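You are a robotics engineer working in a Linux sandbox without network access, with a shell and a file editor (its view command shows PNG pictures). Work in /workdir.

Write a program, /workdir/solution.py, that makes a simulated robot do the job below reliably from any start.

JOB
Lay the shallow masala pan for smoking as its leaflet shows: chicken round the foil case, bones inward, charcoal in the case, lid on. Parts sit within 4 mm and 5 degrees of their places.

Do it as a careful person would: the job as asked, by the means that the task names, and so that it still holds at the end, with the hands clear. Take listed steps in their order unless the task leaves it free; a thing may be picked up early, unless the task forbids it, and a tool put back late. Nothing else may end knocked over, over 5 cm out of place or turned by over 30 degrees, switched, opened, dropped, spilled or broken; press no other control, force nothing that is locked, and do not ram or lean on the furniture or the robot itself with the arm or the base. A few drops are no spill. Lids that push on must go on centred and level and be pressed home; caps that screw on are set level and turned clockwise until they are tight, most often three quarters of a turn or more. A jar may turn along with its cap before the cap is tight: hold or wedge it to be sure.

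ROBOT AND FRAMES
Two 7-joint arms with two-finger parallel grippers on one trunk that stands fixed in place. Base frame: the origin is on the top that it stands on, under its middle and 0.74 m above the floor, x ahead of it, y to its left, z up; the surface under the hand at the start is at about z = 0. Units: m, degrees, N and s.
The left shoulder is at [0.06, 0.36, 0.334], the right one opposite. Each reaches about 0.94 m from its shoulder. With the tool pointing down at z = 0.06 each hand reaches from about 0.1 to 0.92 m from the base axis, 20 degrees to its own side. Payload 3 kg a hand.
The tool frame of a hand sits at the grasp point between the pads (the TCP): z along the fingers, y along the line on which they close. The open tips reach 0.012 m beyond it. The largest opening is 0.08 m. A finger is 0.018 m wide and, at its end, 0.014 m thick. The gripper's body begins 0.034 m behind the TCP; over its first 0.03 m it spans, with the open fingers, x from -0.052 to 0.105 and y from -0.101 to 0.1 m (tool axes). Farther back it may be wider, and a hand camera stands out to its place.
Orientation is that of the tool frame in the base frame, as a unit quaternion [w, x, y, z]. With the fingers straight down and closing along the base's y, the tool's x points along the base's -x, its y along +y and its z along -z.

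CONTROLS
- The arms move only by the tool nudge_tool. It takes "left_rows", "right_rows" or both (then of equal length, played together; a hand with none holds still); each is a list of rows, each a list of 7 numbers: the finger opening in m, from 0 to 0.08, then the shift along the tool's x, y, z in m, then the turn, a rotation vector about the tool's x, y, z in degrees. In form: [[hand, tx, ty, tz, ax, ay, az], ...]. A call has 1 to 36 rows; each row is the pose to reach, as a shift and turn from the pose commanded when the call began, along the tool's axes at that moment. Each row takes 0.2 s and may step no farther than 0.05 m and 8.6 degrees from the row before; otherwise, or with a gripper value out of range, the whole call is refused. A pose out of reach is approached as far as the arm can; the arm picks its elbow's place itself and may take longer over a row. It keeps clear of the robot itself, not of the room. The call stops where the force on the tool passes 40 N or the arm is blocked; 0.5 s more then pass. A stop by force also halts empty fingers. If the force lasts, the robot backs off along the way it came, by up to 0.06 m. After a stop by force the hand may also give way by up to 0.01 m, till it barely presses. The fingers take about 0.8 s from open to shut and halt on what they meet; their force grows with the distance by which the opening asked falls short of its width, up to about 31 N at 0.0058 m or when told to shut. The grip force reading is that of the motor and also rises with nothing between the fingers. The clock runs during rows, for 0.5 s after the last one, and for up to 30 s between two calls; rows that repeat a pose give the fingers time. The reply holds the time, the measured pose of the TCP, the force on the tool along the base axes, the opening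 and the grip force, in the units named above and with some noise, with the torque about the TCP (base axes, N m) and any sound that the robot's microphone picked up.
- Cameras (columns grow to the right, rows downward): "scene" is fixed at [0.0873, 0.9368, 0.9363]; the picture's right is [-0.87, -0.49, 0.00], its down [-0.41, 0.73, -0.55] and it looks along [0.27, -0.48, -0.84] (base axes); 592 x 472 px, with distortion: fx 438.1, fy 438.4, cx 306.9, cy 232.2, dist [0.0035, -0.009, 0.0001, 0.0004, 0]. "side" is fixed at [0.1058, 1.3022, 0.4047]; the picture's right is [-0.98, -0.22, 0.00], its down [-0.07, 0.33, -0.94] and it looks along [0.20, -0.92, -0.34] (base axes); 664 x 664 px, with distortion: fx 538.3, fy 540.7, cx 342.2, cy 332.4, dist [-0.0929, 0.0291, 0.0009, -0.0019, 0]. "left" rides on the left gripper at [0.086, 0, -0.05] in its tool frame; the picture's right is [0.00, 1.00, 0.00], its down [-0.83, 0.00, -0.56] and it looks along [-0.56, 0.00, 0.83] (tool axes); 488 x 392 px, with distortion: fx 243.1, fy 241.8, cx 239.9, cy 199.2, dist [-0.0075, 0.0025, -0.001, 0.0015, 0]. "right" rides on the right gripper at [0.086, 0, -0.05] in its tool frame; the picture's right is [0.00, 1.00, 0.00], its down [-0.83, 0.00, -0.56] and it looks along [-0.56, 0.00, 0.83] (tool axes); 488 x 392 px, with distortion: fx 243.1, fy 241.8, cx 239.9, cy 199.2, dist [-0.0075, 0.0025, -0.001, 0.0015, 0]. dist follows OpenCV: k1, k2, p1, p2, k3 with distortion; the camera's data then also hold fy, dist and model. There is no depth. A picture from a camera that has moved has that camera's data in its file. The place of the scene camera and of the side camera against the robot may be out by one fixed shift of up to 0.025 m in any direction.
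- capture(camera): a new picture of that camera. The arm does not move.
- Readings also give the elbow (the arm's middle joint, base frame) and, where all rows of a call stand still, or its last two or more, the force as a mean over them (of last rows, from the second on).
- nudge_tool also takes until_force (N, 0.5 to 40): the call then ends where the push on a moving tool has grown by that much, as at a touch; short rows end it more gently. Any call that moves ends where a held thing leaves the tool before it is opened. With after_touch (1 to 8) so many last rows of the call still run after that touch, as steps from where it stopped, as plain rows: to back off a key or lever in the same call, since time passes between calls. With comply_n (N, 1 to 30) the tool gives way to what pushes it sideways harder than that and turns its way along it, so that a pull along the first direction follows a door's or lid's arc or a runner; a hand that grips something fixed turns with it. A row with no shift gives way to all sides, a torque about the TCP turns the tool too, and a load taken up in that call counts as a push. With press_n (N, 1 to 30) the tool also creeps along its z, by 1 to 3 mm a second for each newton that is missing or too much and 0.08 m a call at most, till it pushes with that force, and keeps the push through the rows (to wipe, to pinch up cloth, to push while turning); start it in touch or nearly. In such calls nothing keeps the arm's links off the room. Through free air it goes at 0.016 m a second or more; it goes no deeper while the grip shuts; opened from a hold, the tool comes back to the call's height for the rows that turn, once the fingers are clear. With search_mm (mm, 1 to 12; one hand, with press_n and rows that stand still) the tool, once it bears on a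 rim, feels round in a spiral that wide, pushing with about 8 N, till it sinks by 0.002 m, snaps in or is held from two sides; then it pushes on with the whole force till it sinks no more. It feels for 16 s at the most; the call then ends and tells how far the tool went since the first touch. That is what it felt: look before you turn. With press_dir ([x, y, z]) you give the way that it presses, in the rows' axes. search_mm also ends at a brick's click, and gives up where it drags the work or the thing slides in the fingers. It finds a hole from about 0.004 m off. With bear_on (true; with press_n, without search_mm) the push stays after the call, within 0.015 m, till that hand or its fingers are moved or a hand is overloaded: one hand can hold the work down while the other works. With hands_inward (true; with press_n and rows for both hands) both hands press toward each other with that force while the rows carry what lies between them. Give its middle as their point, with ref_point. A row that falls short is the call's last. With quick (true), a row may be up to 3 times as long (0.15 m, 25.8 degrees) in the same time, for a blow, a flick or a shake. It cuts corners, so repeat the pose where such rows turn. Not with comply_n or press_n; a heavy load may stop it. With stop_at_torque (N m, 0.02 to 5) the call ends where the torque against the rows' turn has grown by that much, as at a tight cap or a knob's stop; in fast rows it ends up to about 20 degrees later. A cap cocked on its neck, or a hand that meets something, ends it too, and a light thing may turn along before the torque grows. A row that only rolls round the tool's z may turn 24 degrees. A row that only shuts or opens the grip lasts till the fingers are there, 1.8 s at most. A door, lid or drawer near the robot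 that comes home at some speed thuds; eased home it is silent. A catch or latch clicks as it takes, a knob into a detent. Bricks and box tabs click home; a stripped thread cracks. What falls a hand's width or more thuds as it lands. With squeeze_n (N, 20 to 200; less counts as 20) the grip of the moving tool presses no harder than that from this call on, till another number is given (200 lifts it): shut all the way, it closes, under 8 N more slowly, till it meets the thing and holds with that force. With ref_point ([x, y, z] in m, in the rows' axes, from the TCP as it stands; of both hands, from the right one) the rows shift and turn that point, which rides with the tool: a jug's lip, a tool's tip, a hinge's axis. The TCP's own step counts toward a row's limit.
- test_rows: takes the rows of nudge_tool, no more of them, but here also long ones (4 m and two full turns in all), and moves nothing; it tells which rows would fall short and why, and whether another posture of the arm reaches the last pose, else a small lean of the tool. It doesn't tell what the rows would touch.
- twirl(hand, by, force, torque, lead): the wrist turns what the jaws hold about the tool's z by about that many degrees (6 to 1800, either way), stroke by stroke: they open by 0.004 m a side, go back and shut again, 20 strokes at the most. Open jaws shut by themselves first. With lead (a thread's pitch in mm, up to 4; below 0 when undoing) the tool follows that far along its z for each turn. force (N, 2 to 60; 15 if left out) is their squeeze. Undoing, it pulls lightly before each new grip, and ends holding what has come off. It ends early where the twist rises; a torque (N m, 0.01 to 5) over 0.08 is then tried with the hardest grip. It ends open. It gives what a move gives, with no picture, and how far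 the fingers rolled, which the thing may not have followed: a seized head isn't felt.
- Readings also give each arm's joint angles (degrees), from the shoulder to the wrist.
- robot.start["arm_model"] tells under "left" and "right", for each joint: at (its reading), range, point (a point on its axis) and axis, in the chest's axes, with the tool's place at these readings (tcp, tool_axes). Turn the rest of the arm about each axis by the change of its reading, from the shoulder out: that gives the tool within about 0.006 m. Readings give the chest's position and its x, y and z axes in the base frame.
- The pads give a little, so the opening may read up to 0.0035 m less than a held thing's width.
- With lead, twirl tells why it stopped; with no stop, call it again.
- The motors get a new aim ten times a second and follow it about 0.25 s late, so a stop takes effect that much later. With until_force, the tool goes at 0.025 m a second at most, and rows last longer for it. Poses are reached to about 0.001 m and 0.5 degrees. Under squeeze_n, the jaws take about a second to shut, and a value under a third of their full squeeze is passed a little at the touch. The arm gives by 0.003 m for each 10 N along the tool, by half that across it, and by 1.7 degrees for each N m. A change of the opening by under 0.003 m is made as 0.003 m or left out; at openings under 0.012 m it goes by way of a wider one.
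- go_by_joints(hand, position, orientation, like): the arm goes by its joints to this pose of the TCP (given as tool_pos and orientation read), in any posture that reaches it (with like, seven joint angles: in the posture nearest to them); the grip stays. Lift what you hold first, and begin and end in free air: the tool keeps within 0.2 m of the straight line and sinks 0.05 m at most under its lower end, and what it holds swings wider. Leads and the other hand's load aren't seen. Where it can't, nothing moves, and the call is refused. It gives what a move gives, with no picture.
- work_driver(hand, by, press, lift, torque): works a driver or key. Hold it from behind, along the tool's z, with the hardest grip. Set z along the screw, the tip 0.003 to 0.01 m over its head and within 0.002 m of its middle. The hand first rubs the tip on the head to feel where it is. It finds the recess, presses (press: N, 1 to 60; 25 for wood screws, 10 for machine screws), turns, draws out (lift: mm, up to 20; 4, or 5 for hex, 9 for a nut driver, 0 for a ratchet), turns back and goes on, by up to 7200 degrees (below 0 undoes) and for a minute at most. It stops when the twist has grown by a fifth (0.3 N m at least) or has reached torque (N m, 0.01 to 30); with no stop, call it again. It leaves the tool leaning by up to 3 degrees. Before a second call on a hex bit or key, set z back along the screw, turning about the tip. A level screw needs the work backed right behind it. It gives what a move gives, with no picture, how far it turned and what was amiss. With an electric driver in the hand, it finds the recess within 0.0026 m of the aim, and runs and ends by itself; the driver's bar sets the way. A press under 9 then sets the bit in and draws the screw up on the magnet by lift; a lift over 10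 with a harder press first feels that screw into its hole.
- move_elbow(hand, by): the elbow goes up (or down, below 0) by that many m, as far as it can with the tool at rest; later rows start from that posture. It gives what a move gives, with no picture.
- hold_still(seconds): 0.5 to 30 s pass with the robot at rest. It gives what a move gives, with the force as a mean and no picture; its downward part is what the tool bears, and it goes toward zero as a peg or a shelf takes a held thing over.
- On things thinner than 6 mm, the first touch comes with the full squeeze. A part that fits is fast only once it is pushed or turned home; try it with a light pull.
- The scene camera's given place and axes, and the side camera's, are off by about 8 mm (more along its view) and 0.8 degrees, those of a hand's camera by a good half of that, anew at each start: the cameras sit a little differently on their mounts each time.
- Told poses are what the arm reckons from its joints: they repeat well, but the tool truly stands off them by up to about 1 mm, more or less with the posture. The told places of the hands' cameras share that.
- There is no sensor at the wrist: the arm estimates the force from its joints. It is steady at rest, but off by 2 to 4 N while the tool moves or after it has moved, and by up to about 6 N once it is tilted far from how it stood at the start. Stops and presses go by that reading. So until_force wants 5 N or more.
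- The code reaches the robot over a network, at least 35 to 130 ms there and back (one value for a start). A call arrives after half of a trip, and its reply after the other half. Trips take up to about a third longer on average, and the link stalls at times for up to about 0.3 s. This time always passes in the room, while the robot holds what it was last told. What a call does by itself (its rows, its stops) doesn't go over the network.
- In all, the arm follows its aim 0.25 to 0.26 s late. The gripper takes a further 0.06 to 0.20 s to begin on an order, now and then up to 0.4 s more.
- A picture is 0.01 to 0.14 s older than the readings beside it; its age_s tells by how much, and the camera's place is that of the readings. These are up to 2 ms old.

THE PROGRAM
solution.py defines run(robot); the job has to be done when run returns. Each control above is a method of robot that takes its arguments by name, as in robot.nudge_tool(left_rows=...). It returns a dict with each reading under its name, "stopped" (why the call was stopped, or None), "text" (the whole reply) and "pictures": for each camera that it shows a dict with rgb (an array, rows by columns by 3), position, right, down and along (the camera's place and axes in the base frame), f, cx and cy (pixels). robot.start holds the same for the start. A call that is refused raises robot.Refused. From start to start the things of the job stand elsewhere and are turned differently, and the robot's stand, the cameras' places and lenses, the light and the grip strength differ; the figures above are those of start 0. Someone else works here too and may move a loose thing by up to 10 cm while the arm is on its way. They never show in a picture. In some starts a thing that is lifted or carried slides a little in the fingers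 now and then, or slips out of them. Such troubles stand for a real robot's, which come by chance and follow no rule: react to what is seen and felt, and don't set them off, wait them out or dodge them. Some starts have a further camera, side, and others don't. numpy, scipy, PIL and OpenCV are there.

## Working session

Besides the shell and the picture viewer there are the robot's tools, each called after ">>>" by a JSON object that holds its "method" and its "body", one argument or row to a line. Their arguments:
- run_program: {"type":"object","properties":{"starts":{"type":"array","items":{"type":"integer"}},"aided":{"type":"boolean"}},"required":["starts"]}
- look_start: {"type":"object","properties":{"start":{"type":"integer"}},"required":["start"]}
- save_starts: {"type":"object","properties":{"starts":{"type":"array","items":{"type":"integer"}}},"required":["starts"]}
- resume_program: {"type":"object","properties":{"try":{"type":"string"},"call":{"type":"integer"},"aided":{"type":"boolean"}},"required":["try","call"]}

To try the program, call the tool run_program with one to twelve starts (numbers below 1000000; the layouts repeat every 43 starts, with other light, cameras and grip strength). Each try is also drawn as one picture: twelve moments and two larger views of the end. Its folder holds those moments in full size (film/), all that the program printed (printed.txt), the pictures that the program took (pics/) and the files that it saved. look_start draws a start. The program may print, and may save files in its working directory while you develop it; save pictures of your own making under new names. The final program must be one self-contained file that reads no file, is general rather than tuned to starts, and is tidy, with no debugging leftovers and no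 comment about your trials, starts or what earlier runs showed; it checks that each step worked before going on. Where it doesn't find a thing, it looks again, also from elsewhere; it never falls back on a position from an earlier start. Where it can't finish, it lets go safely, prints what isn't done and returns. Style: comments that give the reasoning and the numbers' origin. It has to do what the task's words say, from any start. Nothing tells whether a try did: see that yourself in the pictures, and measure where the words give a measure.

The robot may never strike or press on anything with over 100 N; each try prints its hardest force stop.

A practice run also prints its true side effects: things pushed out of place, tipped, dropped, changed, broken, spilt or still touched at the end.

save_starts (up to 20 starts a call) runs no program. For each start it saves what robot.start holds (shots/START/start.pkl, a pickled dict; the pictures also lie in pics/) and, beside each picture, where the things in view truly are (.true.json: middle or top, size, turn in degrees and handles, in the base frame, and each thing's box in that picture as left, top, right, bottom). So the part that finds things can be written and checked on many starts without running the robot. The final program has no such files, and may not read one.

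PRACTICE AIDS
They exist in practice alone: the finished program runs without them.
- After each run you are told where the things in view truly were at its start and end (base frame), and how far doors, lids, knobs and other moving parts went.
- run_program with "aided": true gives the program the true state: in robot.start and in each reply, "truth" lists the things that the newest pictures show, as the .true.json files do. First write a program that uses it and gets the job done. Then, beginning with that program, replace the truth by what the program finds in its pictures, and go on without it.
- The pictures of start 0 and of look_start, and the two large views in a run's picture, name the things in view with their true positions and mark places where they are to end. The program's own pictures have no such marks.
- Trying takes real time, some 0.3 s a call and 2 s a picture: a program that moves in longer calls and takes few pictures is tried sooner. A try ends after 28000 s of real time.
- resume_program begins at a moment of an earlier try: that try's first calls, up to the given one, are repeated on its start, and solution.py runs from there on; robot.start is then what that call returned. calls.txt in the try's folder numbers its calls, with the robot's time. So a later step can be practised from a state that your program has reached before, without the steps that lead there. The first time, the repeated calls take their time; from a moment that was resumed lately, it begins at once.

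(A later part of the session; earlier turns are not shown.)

```bash
cd /workdir && cat src/30* src/31* src/32*
```

```text
# ---------------------------------------------------------------- pictures

def sample(image, pixels):
    """The image at pixels (n, m, 2), interpolated; zero outside."""
    return cv2.remap(image, pixels.astype(np.float32), None, cv2.INTER_LINEAR)


def hand_in_view(tool, width):
    """Corners of the gripper's body and of its fingers' tips and roots, with a millimetre to spare."""
    body = [(x, y, z) for x in (0, 0.033) for y in (-0.06, 0.06) for z in (-0.034, -0.05)]
    fingers = [[(x, side * (width / 2 + y), z) for x in (-0.0095, 0.0095) for y, z in profile]
               for side in (-1, 1)
               for profile in ([(0.0, 0.0105), (0.0135, 0.0105), (0.018, -0.01), (0.0, -0.01)],
                               [(0.007, -0.008), (0.018, -0.008), (0.032, -0.05), (0.015, -0.05)])]
    return [tool(corners) for corners in [body, *fingers]]


class Picture:
    """A picture with its camera. mount is the camera's true pose in its told one."""

    def __init__(self, data, mount=Pose(), hand=()):
        self.rgb = np.asarray(data["rgb"], np.float32)
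        self.told = Pose(data["position"], np.array([data["right"], data["down"], data["along"]]).T)
        self.pose = self.told @ mount
        self.K = np.array([[data["f"], 0, data["cx"]], [0, data.get("fy", data["f"]), data["cy"]], [0, 0, 1]])
        self.dist = np.array(data.get("dist", [0.0] * 5), float)
        self.hand = self.mask(hand)
        self.clear = np.pad(1 - self.hand[3:-3, 3:-3], 3)

    def mask(self, parts):
        """1 where any of these convex parts shows."""
        mask = np.zeros(self.rgb.shape[:2], np.float32)
        for part in parts:
            corners = cv2.convexHull(np.clip(self.project(part), -5000, 5000).astype(np.float32))
            cv2.fillConvexPoly(mask, np.round(corners * 16).astype(np.int32), 1, shift=4)
        return mask

    def project(self, points):
        """Pixels (..., 2) of points in the base frame; far outside for those behind or beside it."""
        local = self.pose.inv()(points)
        x, y = np.moveaxis(local[..., :2] / np.maximum(local[..., 2:], 1e-4), -1, 0)
        k1, k2, p1, p2, k3 = self.dist
        r2 = np.minimum(x * x + y * y, 2.0)
        gain = 1 + r2 * (k1 + r2 * (k2 + r2 * k3))
        x, y = (x * gain + 2 * p1 * x * y + p2 * (r2 + 2 * x * x),
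                y * gain + 2 * p2 * x * y + p1 * (r2 + 2 * y * y))
        return np.stack([x * self.K[0, 0] + self.K[0, 2], y * self.K[1, 1] + self.K[1, 2]], -1)

    def rays(self, pixels):
        """Unit directions (n, 3) of pixels, in the camera's own axes."""
        plane = cv2.undistortPoints(np.asarray(pixels, float).reshape(-1, 1, 2), self.K, self.dist)[:, 0]
        rays = np.c_[plane, np.ones(len(plane))]
        return rays / np.linalg.norm(rays, axis=1, keepdims=True)

    def at(self, image, points):
        """An image of this picture's size at points (n, 3) of the base frame."""
        return sample(image, self.project(points)[:, None])[:, 0]

    def sees(self, points):
        """Which points lie in the picture and not behind the hand."""
        return self.at(self.clear, points) > 0.99

    @cached_property
    def edges(self):
        """Each edge's direction as (cos 2a, sin 2a), scaled by how it stands out nearby.

        So a faint edge in the hand's shadow counts about as much as a bright one. Red against
        blue is a fourth channel: it marks the marinade's border, and no shadow changes it.
        """
        logs = np.log(cv2.GaussianBlur(self.rgb, (0, 0), 0.8) + 12)
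        gy, gx = np.gradient(np.dstack([logs, 1.5 * (logs[..., 0] - logs[..., 2])]), axis=(0, 1))
        strength = np.sqrt((gx * gx + gy * gy).sum(2))
        scale = strength * (cv2.GaussianBlur(strength, (0, 0), 3) + np.median(strength)) + 1e-9
        return np.dstack([(gx * gx - gy * gy).sum(2), 2 * (gx * gy).sum(2)]) * (self.clear / scale)[..., None]


def on_level(camera, rays, z):
    rays = rays @ camera.R.T
    return camera.p + rays * (z - camera.p[2]) / np.minimum(rays[:, 2:], -1e-3)


class Shape:
    """A thing's looks in its own frame: convex parts, and closed lines that show as edges."""

    def __init__(self, parts=(), lines=()):
        self.parts, self.lines = list(parts), list(lines)
        self.size = np.abs(np.vstack(self.parts + self.lines)[:, :2]).max()

    @cached_property
    def points(self):
        """Points all over it, some 4 mm apart."""
        cloud = [(part[:, None] + part) / 2 for part in self.parts]
        cloud += [np.linspace(line, np.roll(line, -1, 0), 60) for line in self.lines]
        return thinned(np.vstack([points.reshape(-1, 3) for points in cloud]), 0.004)

    def outline(self, picture, pose):
        """Points on the outline in this picture, and the edge's direction at each as in Picture.edges."""
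        hulls = [part[cv2.convexHull(picture.project(pose(part)).astype(np.float32), returnPoints=False)[:, 0]]
                 for part in self.parts]
        points, angles = [], []
        for loop in hulls + self.lines:
            sides = np.diff(picture.project(pose(np.vstack([loop, loop[:1]]))), axis=0)
            run = np.r_[0, np.cumsum(np.minimum(np.hypot(*sides.T), 300))]
            at = np.interp(np.linspace(0, run[-1], int(min(run[-1] / 1.5, 150)), endpoint=False), run, range(len(run)))
            i = at.astype(int)
            points.append(loop[i] + (np.roll(loop, -1, 0) - loop)[i] * (at - i)[:, None])
            angles.append(2 * np.arctan2(sides[i, 0], -sides[i, 1]))
        points, angles = np.vstack(points), np.concatenate(angles)
        shown = picture.sees(pose(points))
        if len(self.parts) > 1:
            inner = cv2.erode(picture.mask([pose(part) for part in self.parts]), np.ones((3, 3)))
            shown &= picture.at(inner, pose(points)) < 0.5
        return points[shown], np.c_[np.cos(angles), np.sin(angles)][shown]

    def match(self, pictures, pose, steps=np.zeros((1, 6)), blur=0.0):
        """How well the outline lies on edges, for the pose nudged by each step.

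        About 1 where the thing is, about 0 elsewhere. blur (m) widens the edges.
        """
        turns = (Rotation.from_rotvec(steps[:, 3:]).as_matrix() @ pose.R).transpose(0, 2, 1)
        total, count = np.zeros(len(steps)), 0
        for picture in pictures:
            points, directions = self.outline(picture, pose)
            sigma = blur * picture.K[0, 0] / np.linalg.norm(pose.p - picture.pose.p)
            edges = cv2.GaussianBlur(picture.edges, (0, 0), sigma) if sigma > 0.7 else picture.edges
            for some in np.array_split(np.arange(len(steps)), len(steps) // 2000 + 1) if len(points) else ():
                placed = points @ turns[some] + (pose.p + steps[some, :3])[:, None]
                total[some] += (sample(edges, picture.project(placed)) * directions).sum((1, 2))
            count += len(points)
        return total / max(count, 30)

    def fit(self, pictures, pose, ways, rounds=4):
        """The best match, and its pose, within some steps (k, 6) each way of the given pose."""
        travels = np.linalg.norm(ways[:, :3], axis=1) + 0.7 * self.size * np.linalg.norm(ways[:, 3:], axis=1)
        most, least = (8, 3) if len(ways) < 4 else (4, 2)
        counts = np.clip(travels / 0.0015, least, most).astype(int)
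        ways, blur = ways / counts[:, None], 0.35 * (travels / counts).max()
        for _ in range(rounds):
            steps = np.stack(np.meshgrid(*[np.arange(-n, n + 1) for n in counts]), -1).reshape(-1, len(ways)) @ ways
            matches = self.match(pictures, pose, steps, blur)
            pose = pose.nudged(steps[np.argmax(matches)])
            ways, blur, counts = ways / 2.5, blur / 2.5, [least] * len(ways)
        return float(matches.max()), pose


def sliding(shift, degrees=0.0, lift=0.0):
    """The ways in which a thing on a level surface may be off."""
    ways = np.diag([shift, shift, lift, 0, 0, np.radians(degrees)])
    return ways[ways.any(1)]


# ---------------------------------------------------------------- the things' shapes

def lofted(sections):
    """Convex parts between elliptic sections along x: (x, middle y, middle z, half y, half z) in mm."""
    ring = circle(1, 0, 16)[:, [2, 0, 1]]
    rings = [([x, y, z] + ring * [0, ry, rz]) / 1000 for x, y, z, ry, rz in sections]
    return [np.vstack(pair) for pair in zip(rings, rings[1:])]


def tube(radius, path):
    ball = radius * np.vstack([circle(np.cos(a), np.sin(a), 12) for a in np.radians([-70, -35, 0, 35, 70])])
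    return [np.vstack([ball + a, ball + b]) for a, b in zip(path, path[1:])]


# Measured from the things' silhouettes, in mm about the middle of each.
# A drumstick lies along x with its bone toward -x.
DRUMSTICK = Shape(lofted([
    (-38.3, 0.6, -7.5, 3.5, 3.4), (-36.5, 0.6, -7.3, 6.6, 6.0), (-32, 0.7, -7, 8.9, 7.4), (-26, 0.6, -7, 6.7, 6.0),
    (-21, -0.2, -6.1, 4.8, 4.6), (-12, -1.2, -4, 9.1, 8.4), (0, 0.2, -3.1, 14.4, 11.6), (10, -0.2, -0.8, 15.2, 16.2),
    (18, 0.1, -0.3, 17.7, 15.4), (26, -0.1, -1.8, 15.3, 13.3), (32, -0.5, -1.3, 11.6, 10.2),
    (36, -0.8, -0.7, 7.1, 5.0), (38.7, -0.5, -1.1, 1.7, 0.8)]))
CHUNK = Shape([np.array([
    (24.1, -2.5, -10.4), (-22.8, 9.9, 9.5), (-18.3, -18.6, 5.2), (-9.8, 17.1, -13.7), (1.2, 5.8, 16.7),
    (-24, -4.1, -11.8), (11, -17.8, 1.1), (18.4, 15.3, 4.5), (2, -7.9, -15.5), (-20.1, -13.5, 11.8),
    (-12.8, 19.5, 0.9), (-20.9, 16.9, -9.8), (18.8, 16.6, -14), (16.2, -12.5, -16.1), (-23.9, -10.1, 2.5),
    (-15.5, -13.5, -15.6), (-24.6, 11.4, -11), (-17, -10, 13.7), (3.2, -17.7, -12.2), (-5.1, 14.6, 12),
    (18.8, -9.6, 9.5), (20.9, 10.5, 0.8)]) / 1000])
# The charcoal as it is to stand, its long side upright.
CHARCOAL = Shape([np.array([
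    (12.8, 11.8, 16.5), (-13.7, 8.8, -16.9), (-14, -7.6, 17), (13.2, -2.1, -15.6), (13.1, -10.4, 16.4),
    (-12.3, -11.1, 0.9), (-3.2, 11.9, 16.1), (13, 10.5, -1.7), (8.1, -8.5, -4), (-13.2, 6.2, 4.8),
    (-0.8, -9.6, -16.2), (12.5, 7.4, -16.9), (-3, 4.4, 17.7), (12.6, -6.7, 0.4), (8.7, 12.4, -0.8),
    (12.9, 11.1, -13.1), (-13.3, 11.7, -7.9), (1.9, -11.5, 16.2)]) / 1000])
# The round things count from the middle of their foot.
CASE = Shape(lines=[circle(0.032, 0.028, 60), circle(0.0205, 0.003, 60)])
LID = Shape(lines=[circle(0.125, 0.009, 120), circle(0.112, 0.013, 120), circle(0.0185, 0.056, 30)])
RIM_RADIUS, RIM_HEIGHT = 0.120, 0.0732      # the inner edge of the pan's bright rim
RIM = Shape(lines=[circle(RIM_RADIUS, RIM_HEIGHT, 150)])
HANDLES = Shape([part * [side, 1, 1] for side in (-1, 1) for part in tube(0.0055, [
    (0.126, 0.0352, 0.057), (0.149, 0.0322, 0.057), (0.158, 0.027, 0.057), (0.1615, 0.016, 0.057),
    (0.1615, -0.016, 0.057), (0.158, -0.027, 0.057), (0.149, -0.0322, 0.057), (0.126, -0.0352, 0.057)])])
TRAY = Shape(lines=[np.vstack([np.roll(circle(0.012, 0.011, 24), -6 * i, 0)[:7] + (0.142 * x, 0.0995 * y, 0)
                               for i, (x, y) in enumerate([(1, 1), (-1, 1), (-1, -1), (1, -1)])])])
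LEAFLET = Shape(lines=[np.array([(0, -0.21, 0.002), (0, 0.21, 0.002), (0.153, 0.21, 0.265), (0.153, -0.21, 0.265)])])


# ---------------------------------------------------------------- the pan's rim as a gauge

def rim_rays(picture, middle, reach):
    """Rays to where the pan's dark inside meets its bright rim, sought so far (m) about a guess."""
    offsets = np.arange(-reach, reach, 0.0002)
    points = np.r_[middle[:2], RIM_HEIGHT] + circle(1, 0, 120)[:, None] * (RIM_RADIUS + offsets)[:, None]
    pixels = picture.project(points)
    # Masala and marinade have next to no blue; steel has.
    blue = ndimage.gaussian_filter1d(sample(np.ascontiguousarray(picture.rgb[..., 2]), pixels), 2, axis=1)
    rise = np.gradient(blue, axis=1) / (np.minimum.accumulate(blue, axis=1) + 25)
    # The first steep rise outward: the rim's outer edge may rise again to a bright top.
    steep = (rise > 0.5 * rise.max(1, keepdims=True)) & (rise >= np.roll(rise, -1, 1)) & (rise >= np.roll(rise, 1, 1))
    found = pixels[np.arange(len(pixels)), steep.argmax(1)]
    good = sample(picture.clear, pixels).all(1) & (blue.max(1) > 1.8 * blue.min(1) + 8)
    return picture.rays(found[good]) if good.any() else np.zeros((0, 3))


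def rim_misfit(camera, rays, middle):
    """How far the rays pass the rim, in pixels or thereabouts."""
    points = on_level(camera, rays, RIM_HEIGHT)
    return (np.hypot(*(points[:, :2] - middle).T) - RIM_RADIUS) * 240 / np.linalg.norm(points - camera.p, axis=1)


def calibrate(pictures, middle):
    """The camera's mount and the pan's middle, from pictures of the rim taken from several sides."""
    unknowns = np.r_[np.zeros(6), middle[:2]]
    for reach in (0.016, 0.006, 0.003):
        for picture in pictures:
            picture.pose = picture.told @ Pose().nudged(unknowns[:6])
        rays = [rim_rays(picture, unknowns[6:], reach) for picture in pictures]

        def misfit(x):
            mount = Pose().nudged(x[:6])
            # The mount is said to be off by some 4 mm and 0.4 degrees.
            return np.concatenate([rim_misfit(p.told @ mount, r, x[6:]) for p, r in zip(pictures, rays)]
                                  + [x[:6] / [0.003, 0.003, 0.006, 0.005, 0.005, 0.005]])
        result = least_squares(misfit, unknowns, loss="soft_l1", f_scale=0.3, x_scale=0.001)
        unknowns = result.x
    if np.median(np.abs(result.fun)) > 0.5:
        raise Setback("the pictures of the pan don't agree")
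    return Pose().nudged(unknowns[:6]), unknowns[6:]


# ---------------------------------------------------------------- spotting things in a picture

def patch(picture, middle, reach, spacing):
    """Points (n, m, 3) round a middle, and which of them show and are within reach on the top."""
    x, y = np.meshgrid(*[np.arange(-reach, reach, spacing)] * 2)
    grid = middle + np.dstack([x, y, 0 * x])
    shown = sample(picture.clear, picture.project(grid)) > 0
    return grid, shown & (np.hypot(x, y) < reach) & (grid[..., 0] > 0.03) & (grid[..., 0] < WALL_X)


def peaks(values, least, apart):
    """Where a map has its separate maxima above a least value, the highest first."""
    rows, columns = np.nonzero((values == ndimage.maximum_filter(values, 2 * apart + 1)) & (values > least))
    kept = []
    for spot in sorted(zip(rows, columns), key=lambda spot: -values[spot]):
        if all(np.hypot(*np.subtract(spot, other)) > apart for other in kept):
            kept.append(spot)
    return kept


def best_first(fits):
    return sorted(fits, key=lambda fit: -fit[0])


def sweep(shape, picture, middle, reach, rests, turn=0, spacing=0.004):
    """Matches and poses, the best first, of a shape anywhere within reach of a middle.

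    rests are the ways in which it may lie there; turn is the step between the headings
    to try, or 0 for a round thing.
    """
    poses = [flat(*middle, yaw) @ rest for rest in rests for yaw in range(0, 360, turn or 360)]
    grid, inside = patch(picture, middle, reach, spacing)
    steps = np.pad(grid[inside] - middle, ((0, 0), (0, 3)))
    matches = np.zeros((*inside.shape, len(poses)), np.float32)
    for i, pose in enumerate(poses):
        matches[inside, i] = shape.match([picture], pose, steps, 0.35 * spacing)
    # The coarse grid can't tell a thing from its likeness turned about, so several ways are refined.
    matches = ndimage.maximum_filter(matches, (3, 3, 1))
    return best_first(
        best_first(shape.fit([picture], poses[i].shifted(grid[spot] - middle), sliding(2 * spacing, 0.7 * turn), 3)
                   for i in np.argsort(-matches[spot])[:4])[0]
        for spot in peaks(ndimage.gaussian_filter(matches.max(2), 0.7), 0.1, 5)[:20])


def dark_spots(picture, middle, reach):
    """The contrasts and places of black things about 0.03 across."""
    grid, inside = patch(picture, middle, reach, 0.002)
    brightness = ndimage.uniform_filter(sample(picture.rgb.max(2), picture.project(grid)), 5) + 5
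    # Two thirds of the surroundings must be brighter: that rules out the corners of larger dark things.
    around = [np.roll(brightness, step[:2].round().astype(int), (0, 1)) for step in circle(15, 0, 12)]
    contrast = np.sort(around, axis=0)[4] / brightness * ndimage.binary_erosion(inside, iterations=5)
    return [(contrast[spot], Pose(grid[spot])) for spot in peaks(contrast, 1.6, 12)]


def leaflets(pictures):
    """The poses of the leaflets along the wall: the middle of each one's lower edge."""
    ways = np.array([[0.03, 0, 0, 0, 0, 0], [0, 0.03, 0, 0, 0, 0], [0, 0, 0, 0, 0, np.radians(5)]])
    found = []
    for match, pose in best_first(LEAFLET.fit(pictures, flat(0.53, y, 0), ways) for y in np.arange(-0.7, 1.0, 0.05)):
        if match > 1.0 and all(abs(pose.p[1] - other.p[1]) > 0.42 for other in found):
            found.append(pose)
    return found
```

```bash
cd /workdir && cat src/40* src/41*
```

```text
# ---------------------------------------------------------------- the things

MASALA, TRAY_FLOOR, CASE_FLOOR = 0.008, 0.004, 0.003    # how high they lift what lies on them

Grip = namedtuple("Grip", "pose width")     # the tool in the thing's frame; the width between the pads


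def resting(shape, turns):
    """The shape turned in each of these ways, with its lowest point at z = 0."""
    return [Pose([0, 0, -(shape.points @ R[2]).min()], R) for R in turns]


class Thing:
    """A loose thing, and where it was last seen."""

    rests = [Pose()]    # the ways in which it may lie on a level surface
    usual = 1           # so many of them come about unless it is dropped
    turn = 0            # degrees between the headings to try in a search; 0 for a round thing
    spacing = 0.004     # and m between the places
    widths = ()         # between the pads, along its x, y and z

    def __init__(self):
        self.pose = None

    @property
    def points(self):
        return self.pose(self.shape.points)

    @property
    def upright(self):
        return self.pose.R[2, 2] > 0.9

    def sweep(self, picture, middle, reach, rests=None):
        return sweep(self.shape, picture, middle, reach, rests or self.rests[:self.usual], self.turn, self.spacing)

    def hints(self, picture, middle):
        """Where it may be in a picture from afar: scores and poses."""
        return self.sweep(picture, middle, 0.5)

    def looks_right(self, picture, pose):
        return True

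    def settlings(self):
        """The poses into which it may settle where it is."""
        return [self.pose]

    def grips(self):
        """The grips by which it can be laid in its place."""
        return []

    def plain_grips(self):
        """Grips across each of its level axes, with the finger tips 3 to 6 mm above what it lies on."""
        point = [*self.pose.p[:2], self.points[:, 2].min() + 0.0185]
        return [Grip(self.pose.inv() @ Pose(point, pointing_down(heading(axis) + side, lean)), width)
                for lean in (0, 20, -20, 35, -35) for axis, width in zip(self.pose.R.T, self.widths)
                if abs(axis[2]) < 0.5 and width < 0.07 for side in (90, -90)]

    def turning_up(self):
        """A grip for a quarter turn that brings its top up (or sideways first), and how it then rests.

        The hand leans over the end that goes up, so that it is clear of the surface before and after.
        """
        rising = self.pose.R[:, 2] if self.pose.R[2, 2] > -0.5 else self.pose.R[:, 0]
        frame = flat(*self.pose.p, heading(rising))
        length, _, height = frame.inv()(self.points).max(0)
        tool = frame @ Pose([length - 0.006, 0, height - 0.0055], pointing_down(180, 54))
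        width = self.widths[np.argmax(np.abs(frame.R[:, 1] @ self.pose.R))]
        turned = rot_y(np.degrees(np.arcsin(rising[2])) - 90) @ frame.R.T @ self.pose.R
        return Grip(self.pose.inv() @ tool, width), resting(self.shape, [turned])[0]


class Pan(Thing):
    name, shape = "pan", RIM

    @property
    def points(self):
        return self.pose(np.vstack([RIM.points, circle(0.127, 0.075, 150), HANDLES.points]))

    def holds(self, point):
        return apart(point, self.pose.p) < RIM_RADIUS


class Tray(Thing):
    name, shape, turn, spacing = "tray", TRAY, 6, 0.012

    def holds(self, point):
        return (np.abs(self.pose.inv()(point)[:2]) < TRAY.points[:, :2].max(0)).all()


class Lid(Thing):
    name, shape, play = "lid", LID, 0.014

    @property
    def points(self):
        return self.pose(np.vstack([LID.points, circle(0.07, 0.03, 60)]))      # with the glass dome

    def grips(self):
        # By the knob. Near the arm's own column, the hand has to lean away from it.
        return [Grip(Pose([0, 0, 0.05], pointing_down(yaw, lean)), 0.037) for lean in (25, 0) for yaw in HEADINGS]


class Case(Thing):
    name, shape, play = "foil case", CASE, 0.012

    def grips(self):
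        # High on its flared wall; among the chicken, only the finger tips reach down to its rim.
        return [Grip(Pose([0, 0, z], pointing_down(yaw, lean)), 0.062)
                for z, lean in ((0.024, 0), (0.024, -20), (0.032, 0)) for yaw in HEADINGS]


class Chicken(Thing):
    turn = 15

    def hints(self, picture, middle):
        return []


class Drumstick(Chicken):
    name, shape, play = "drumstick", DRUMSTICK, 0.008
    rests = [Pose([0, 0, 0.0155])]
    widths = (0.078, 0.030, 0.030)

    def grips(self):
        # Upright, the gripper's body would meet the pan's rim. Leaning by 35 degrees toward
        # the pan's middle, it clears the rim by 4 mm while the TCP is within 0.08 of that middle.
        return [Grip(Pose([0.002, 0, 0.002], pointing_down(0, 35)), 0.030)]


class Chunk(Chicken):
    name, shape, play = "chunk", CHUNK, 0.006
    rests = resting(CHUNK, [np.eye(3), rot_x(180), rot_x(90), rot_x(-90), rot_y(90), rot_y(-90)])
    widths = (0.047, 0.037, 0.031)

    def grips(self):
        # As for a drumstick; it lies farther out, so it is held nearer to its inner end.
        return [Grip(Pose([-0.006, 0, 0.005], pointing_down(0, 35.5)), 0.037)]


class Charcoal(Thing):
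    name, shape, play, turn = "charcoal", CHARCOAL, 0.009, 15
    # Its foot is uneven: it stands either plumb or tipped by 7 degrees toward TIPS.
    TIPS = np.array([0.75, -0.66, 0.0])
    rests = resting(CHARCOAL, [rot_x(92), np.eye(3), rot_vec(np.radians([5.4, 4.3, 0])),
                               rot_x(-90), rot_y(90), rot_y(-90), rot_x(180)])
    usual = 3
    widths = (0.0265, 0.023, 0.034)

    def hints(self, picture, middle):
        return dark_spots(picture, middle + [0, 0, 0.015], 0.5)

    def looks_right(self, picture, pose):
        brightness = picture.rgb.max(2)
        return np.median(picture.at(brightness, pose(0.6 * CHARCOAL.points))) < 0.6 * np.median(brightness)

    def settlings(self):
        if not self.upright:
            return [self.pose]
        return [Pose(self.pose.p, rot_z(self.pose.yaw) @ rest.R) for rest in self.rests[1:3]]

    def grips(self):
        # By its top, so that the finger tips stay above the case's rim.
        return [Grip(Pose([0, -0.002, 0.0235], self.pose.R.T @ pointing_down(self.pose.yaw + side)), 0.026)
                for side in (90, 270)]


def around(degrees, radius, rest):
    return flat(0, 0, MASALA, degrees) @ Pose([radius, 0, 0]) @ rest


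# The leaflet's steps, with the places in its drawing from above (the pan's handles lie along x).
STEPS = ([(Case, Pose([0, 0, MASALA]))]
         + [(Drumstick, around(degrees, 0.0757, Drumstick.rests[0])) for degrees in (10, 130, 250, 50, 170, 290)]
         + [(Chunk, around(degrees, 0.084, Chunk.rests[0])) for degrees in (90, 210, 330)]
         + [(Charcoal, Pose([0, 0, MASALA + CASE_FLOOR]) @ Charcoal.rests[1])])
LID_SEAT = Pose([0, 0, 0.067])


# ---------------------------------------------------------------- looking

HEADINGS = (180, 135, 225, 90, 270, 45, 315, 0)     # of the hand's camera; toward the robot is easiest
OVERVIEWS = ((0.40, 0.30, 0.62), (0.38, 0.70, 0.55), (0.38, -0.10, 0.55))      # places of the camera
FAR = 0.33              # from here a picture shows 0.2 all round, twice as far as a thing may be moved
SEEN, FOUND = 0.6, 0.8  # the least match of a thing where it is expected, and anywhere else


def easiest(choices, cost, enough=40):
    """The first choice that costs little enough, else the cheapest; None if all are impossible."""
    best, least = None, np.inf
    for choice in choices:
        price = cost(choice)
        if price < least:
            best, least = choice, price
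        if least < enough:
            break
    return best


def viewing(camera, yaw, elevation):
    """The tool pose that has the camera at a place, looking down so steeply away from the heading yaw."""
    axes = pointing_down(yaw, elevation - 56)       # the camera looks in toward the fingers by 34 degrees
    return Pose(camera - axes @ CAMERA_AT, axes)


class Scene:
    """The things of the job, found and followed with the camera on the working hand."""

    def __init__(self, robot, arm):
        self.robot, self.arm = robot, arm
        self.mount = Pose()
        self.pan, self.tray, self.lid, self.case, self.charcoal = Pan(), Tray(), Lid(), Case(), Charcoal()
        self.chicken = [Drumstick() for _ in range(6)] + [Chunk() for _ in range(3)]
        self.things = [self.pan, self.tray, self.lid, self.case, self.charcoal, *self.chicken]

    # -- what lies where

    def others(self, thing):
        return [other for other in self.things if other is not thing and other.pose is not None]

    def base(self, thing, point):
        """The pan or the tray, if a thing at this point lies on it."""
        for base in (self.pan, self.tray):
            if base.pose is not None and thing not in (self.pan, self.tray, self.lid) and base.holds(point):
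                return base
        return None

    def ground(self, thing, point):
        """The point under this one on which a thing would lie."""
        z = {self.pan: MASALA, self.tray: TRAY_FLOOR, None: 0.0}[self.base(thing, point)]
        if self.case in self.others(thing) and apart(point, self.case.pose.p) < 0.025:
            z += CASE_FLOOR
        return np.array([point[0], point[1], z])

    def put(self, thing, pose):
        """Note a thing's pose; what lies on the pan or the tray goes along with it."""
        for other in [other for other in self.others(thing) if self.base(other, other.pose.p) is thing]:
            other.pose = pose @ thing.pose.inv() @ other.pose
        thing.pose = pose

    def is_free(self, thing, pose, picture):
        """Whether a likeness of the thing is neither a drawing on a leaflet nor another thing."""
        drawn = picture.mask([leaflet(LEAFLET.lines[0]) for leaflet in self.arm.room.leaflets])
        if picture.at(drawn, pose.p[None])[0] > 0.5:
            return False
        for other in self.others(thing):
            if thing in (self.pan, self.tray, self.lid):
                taken = 0.2 * (other in (self.pan, self.tray, self.lid))
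            else:
                taken = {self.pan: 0, self.tray: 0, self.lid: 0.125, self.case: 0.03 * (thing is not self.charcoal)}.get(other, 0.03)
            if apart(pose.p, other.pose.p) < taken:
                return False
        return True

    # -- pictures

    def picture(self):
        data = self.robot.capture(camera=self.arm.side)["pictures"][self.arm.side]
        return Picture(data, self.mount, hand_in_view(self.arm.pose, self.arm.width))

    def look_at(self, point, distance, elevation=80, headings=HEADINGS):
        """A picture of a point from the first of these sides that the arm reaches with ease."""
        views = [viewing(point + rot_z(yaw) @ rot_y(-elevation) @ [distance, 0, 0], yaw, elevation) for yaw in headings]
        view = easiest(views, lambda view: self.arm.effort([view]), 80)
        if view is None:
            raise Setback("there is no view of %s" % np.round(point, 2))
        self.arm.travel([view])
        return self.picture()

    def look_into_pan(self, distance):
        return [self.look_at(self.pan.pose.p + [0, 0, 0.025], distance, 78, headings)
                for headings in ((180, 150, 210), (90, 270, 60, 300))]

    def overviews(self):
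        pictures = []
        for camera in OVERVIEWS:
            self.arm.travel([viewing(camera, 180, 78)])
            pictures.append(self.picture())
        return pictures

    # -- finding

    def survey(self):
        """Calibrate the camera on the pan, then find the leaflets and all the things."""
        overviews = self.overviews()
        self.find(self.pan, overviews)
        pictures = [self.look_at(self.pan.pose.p + rot_z(yaw) @ [-0.03, 0, RIM_HEIGHT], 0.25, 63, (yaw, yaw + 25, yaw - 25))
                    for yaw in (180, 90, 270)]
        self.mount, middle = calibrate(pictures + overviews[:1], self.pan.pose.p)
        for picture in pictures + overviews:
            picture.pose = picture.told @ self.mount
        self.pan.pose = HANDLES.fit(pictures, flat(*middle, 0, self.pan.pose.yaw), sliding(0, 6))[1]
        self.arm.room.leaflets = leaflets(overviews)
        for thing in (self.lid, self.case, self.charcoal):
            self.find(thing, overviews)
        picture = self.find(self.tray, overviews)
        self.spot(self.chicken, picture, self.tray.pose.p)
        for piece in self.chicken:
            if piece.pose is None:
                self.find(piece)

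    def spot(self, things, picture, middle):
        """Give these things the best matches round a point that no other thing has."""
        kinds = {type(thing): thing for thing in things}.values()
        for _, pose, kind in best_first((match, pose, kind) for kind in kinds
                                        for match, pose in kind.sweep(picture, self.ground(kind, middle), 0.2)
                                        if match > FOUND):
            thing = next((thing for thing in things if type(thing) is type(kind) and thing.pose is None), None)
            if thing and self.is_free(thing, pose, picture) and thing.looks_right(picture, pose):
                thing.pose = pose

    def places_to_look(self, thing, last, overviews):
        """Where it was; then where it seems to be from high above; then everywhere."""
        if last is not None:
            yield last.p
        hints = best_first((score, pose) for picture in overviews or self.overviews()
                           for score, pose in thing.hints(picture, picture.pose.p * [0.9, 1, 0])
                           if self.is_free(thing, pose, picture))
        yield from [pose.p for _, pose in hints[:4]]
        yield from [base.pose.p for base in (self.tray, self.pan) if base.pose is not None]
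        yield from [np.array([x, y, 0]) for y in (0.3, 0.55, 0.05, 0.8, -0.2) for x in (0.52, 0.25)]

    def find(self, thing, overviews=None):
        """Look for a thing till it is found; returns the picture that shows it."""
        last = thing.pose
        if last is not None and self.base(thing, last.p):
            self.find(self.base(thing, last.p))      # that may be what was moved
            last = thing.pose
        for point in self.places_to_look(thing, last, overviews):
            try:
                picture = self.look_at(self.ground(thing, point), FAR)
                likely = [pose for match, pose in thing.sweep(picture, self.ground(thing, point), 0.2)
                          if match > SEEN and self.is_free(thing, pose, picture) and thing.looks_right(picture, pose)]
                for pose in likely[:2]:
                    if self.confirm(thing, pose, picture):
                        return picture
            except Setback:
                continue
        raise Failed("the %s is nowhere to be seen" % thing.name)

    def confirm(self, thing, pose, far):
        """Look from nearer and from the side: only the thing itself matches in both pictures."""
        ground = self.ground(thing, pose.p)
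        if thing in (self.pan, self.tray, self.lid):
            pictures = [far] if apart(far.pose.p, ground) < 0.09 else [self.look_at(ground, FAR)]
            match, pose = thing.shape.fit(pictures, pose, sliding(0.02, 4 * (thing is self.tray), 0.02 * (thing is self.pan)))
            if thing is self.pan:
                pose = HANDLES.fit(pictures, flat(*pose.p, thing.pose.yaw if thing.pose else 0), sliding(0, 88), 5)[1].at_height(0)
            elif thing is self.tray:
                # It looks the same turned about: take the heading nearest to the former one.
                pose = min((pose, pose @ flat(0, 0, 0, 180)), key=lambda pose: pose.gap(thing.pose or Pose())[1])
        else:
            near = self.look_at(ground + [0, 0, 0.015], 0.22, 80 if self.pan.holds(ground) else 58)
            fits = []
            for i, rest in enumerate(thing.rests):
                for _, pose in thing.sweep(near, ground, 0.016, [rest])[:1]:
                    match, pose = thing.shape.fit([near, far], pose, sliding(0.003, 5 * bool(thing.turn)))
                    fits.append((match * (1 if i < thing.usual else 0.88), pose))
            match, pose = best_first(fits + [(0, pose)])[0]
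        if match > FOUND:
            self.put(thing, pose)
        return match > FOUND

    def see(self, thing, pictures, shift, degrees):
        """Refine a thing's pose; it must be about where it is thought to be."""
        ways = sliding(shift, degrees * bool(thing.turn))
        match, pose = best_first(thing.shape.fit(pictures, pose, ways) for pose in thing.settlings())[0]
        if match < SEEN:
            raise Setback("it is not where it was")
        thing.pose = pose

    def check(self, base, picture):
        """Whether the pan or the tray still stands where it did; if not, it is looked for."""
        match, pose = base.shape.fit([picture], base.pose, sliding(0.008))
        if match > SEEN and apart(pose.p, base.pose.p) < (0.0025 if base is self.pan else 0.008):
            return True
        self.find(base)
        return False
```

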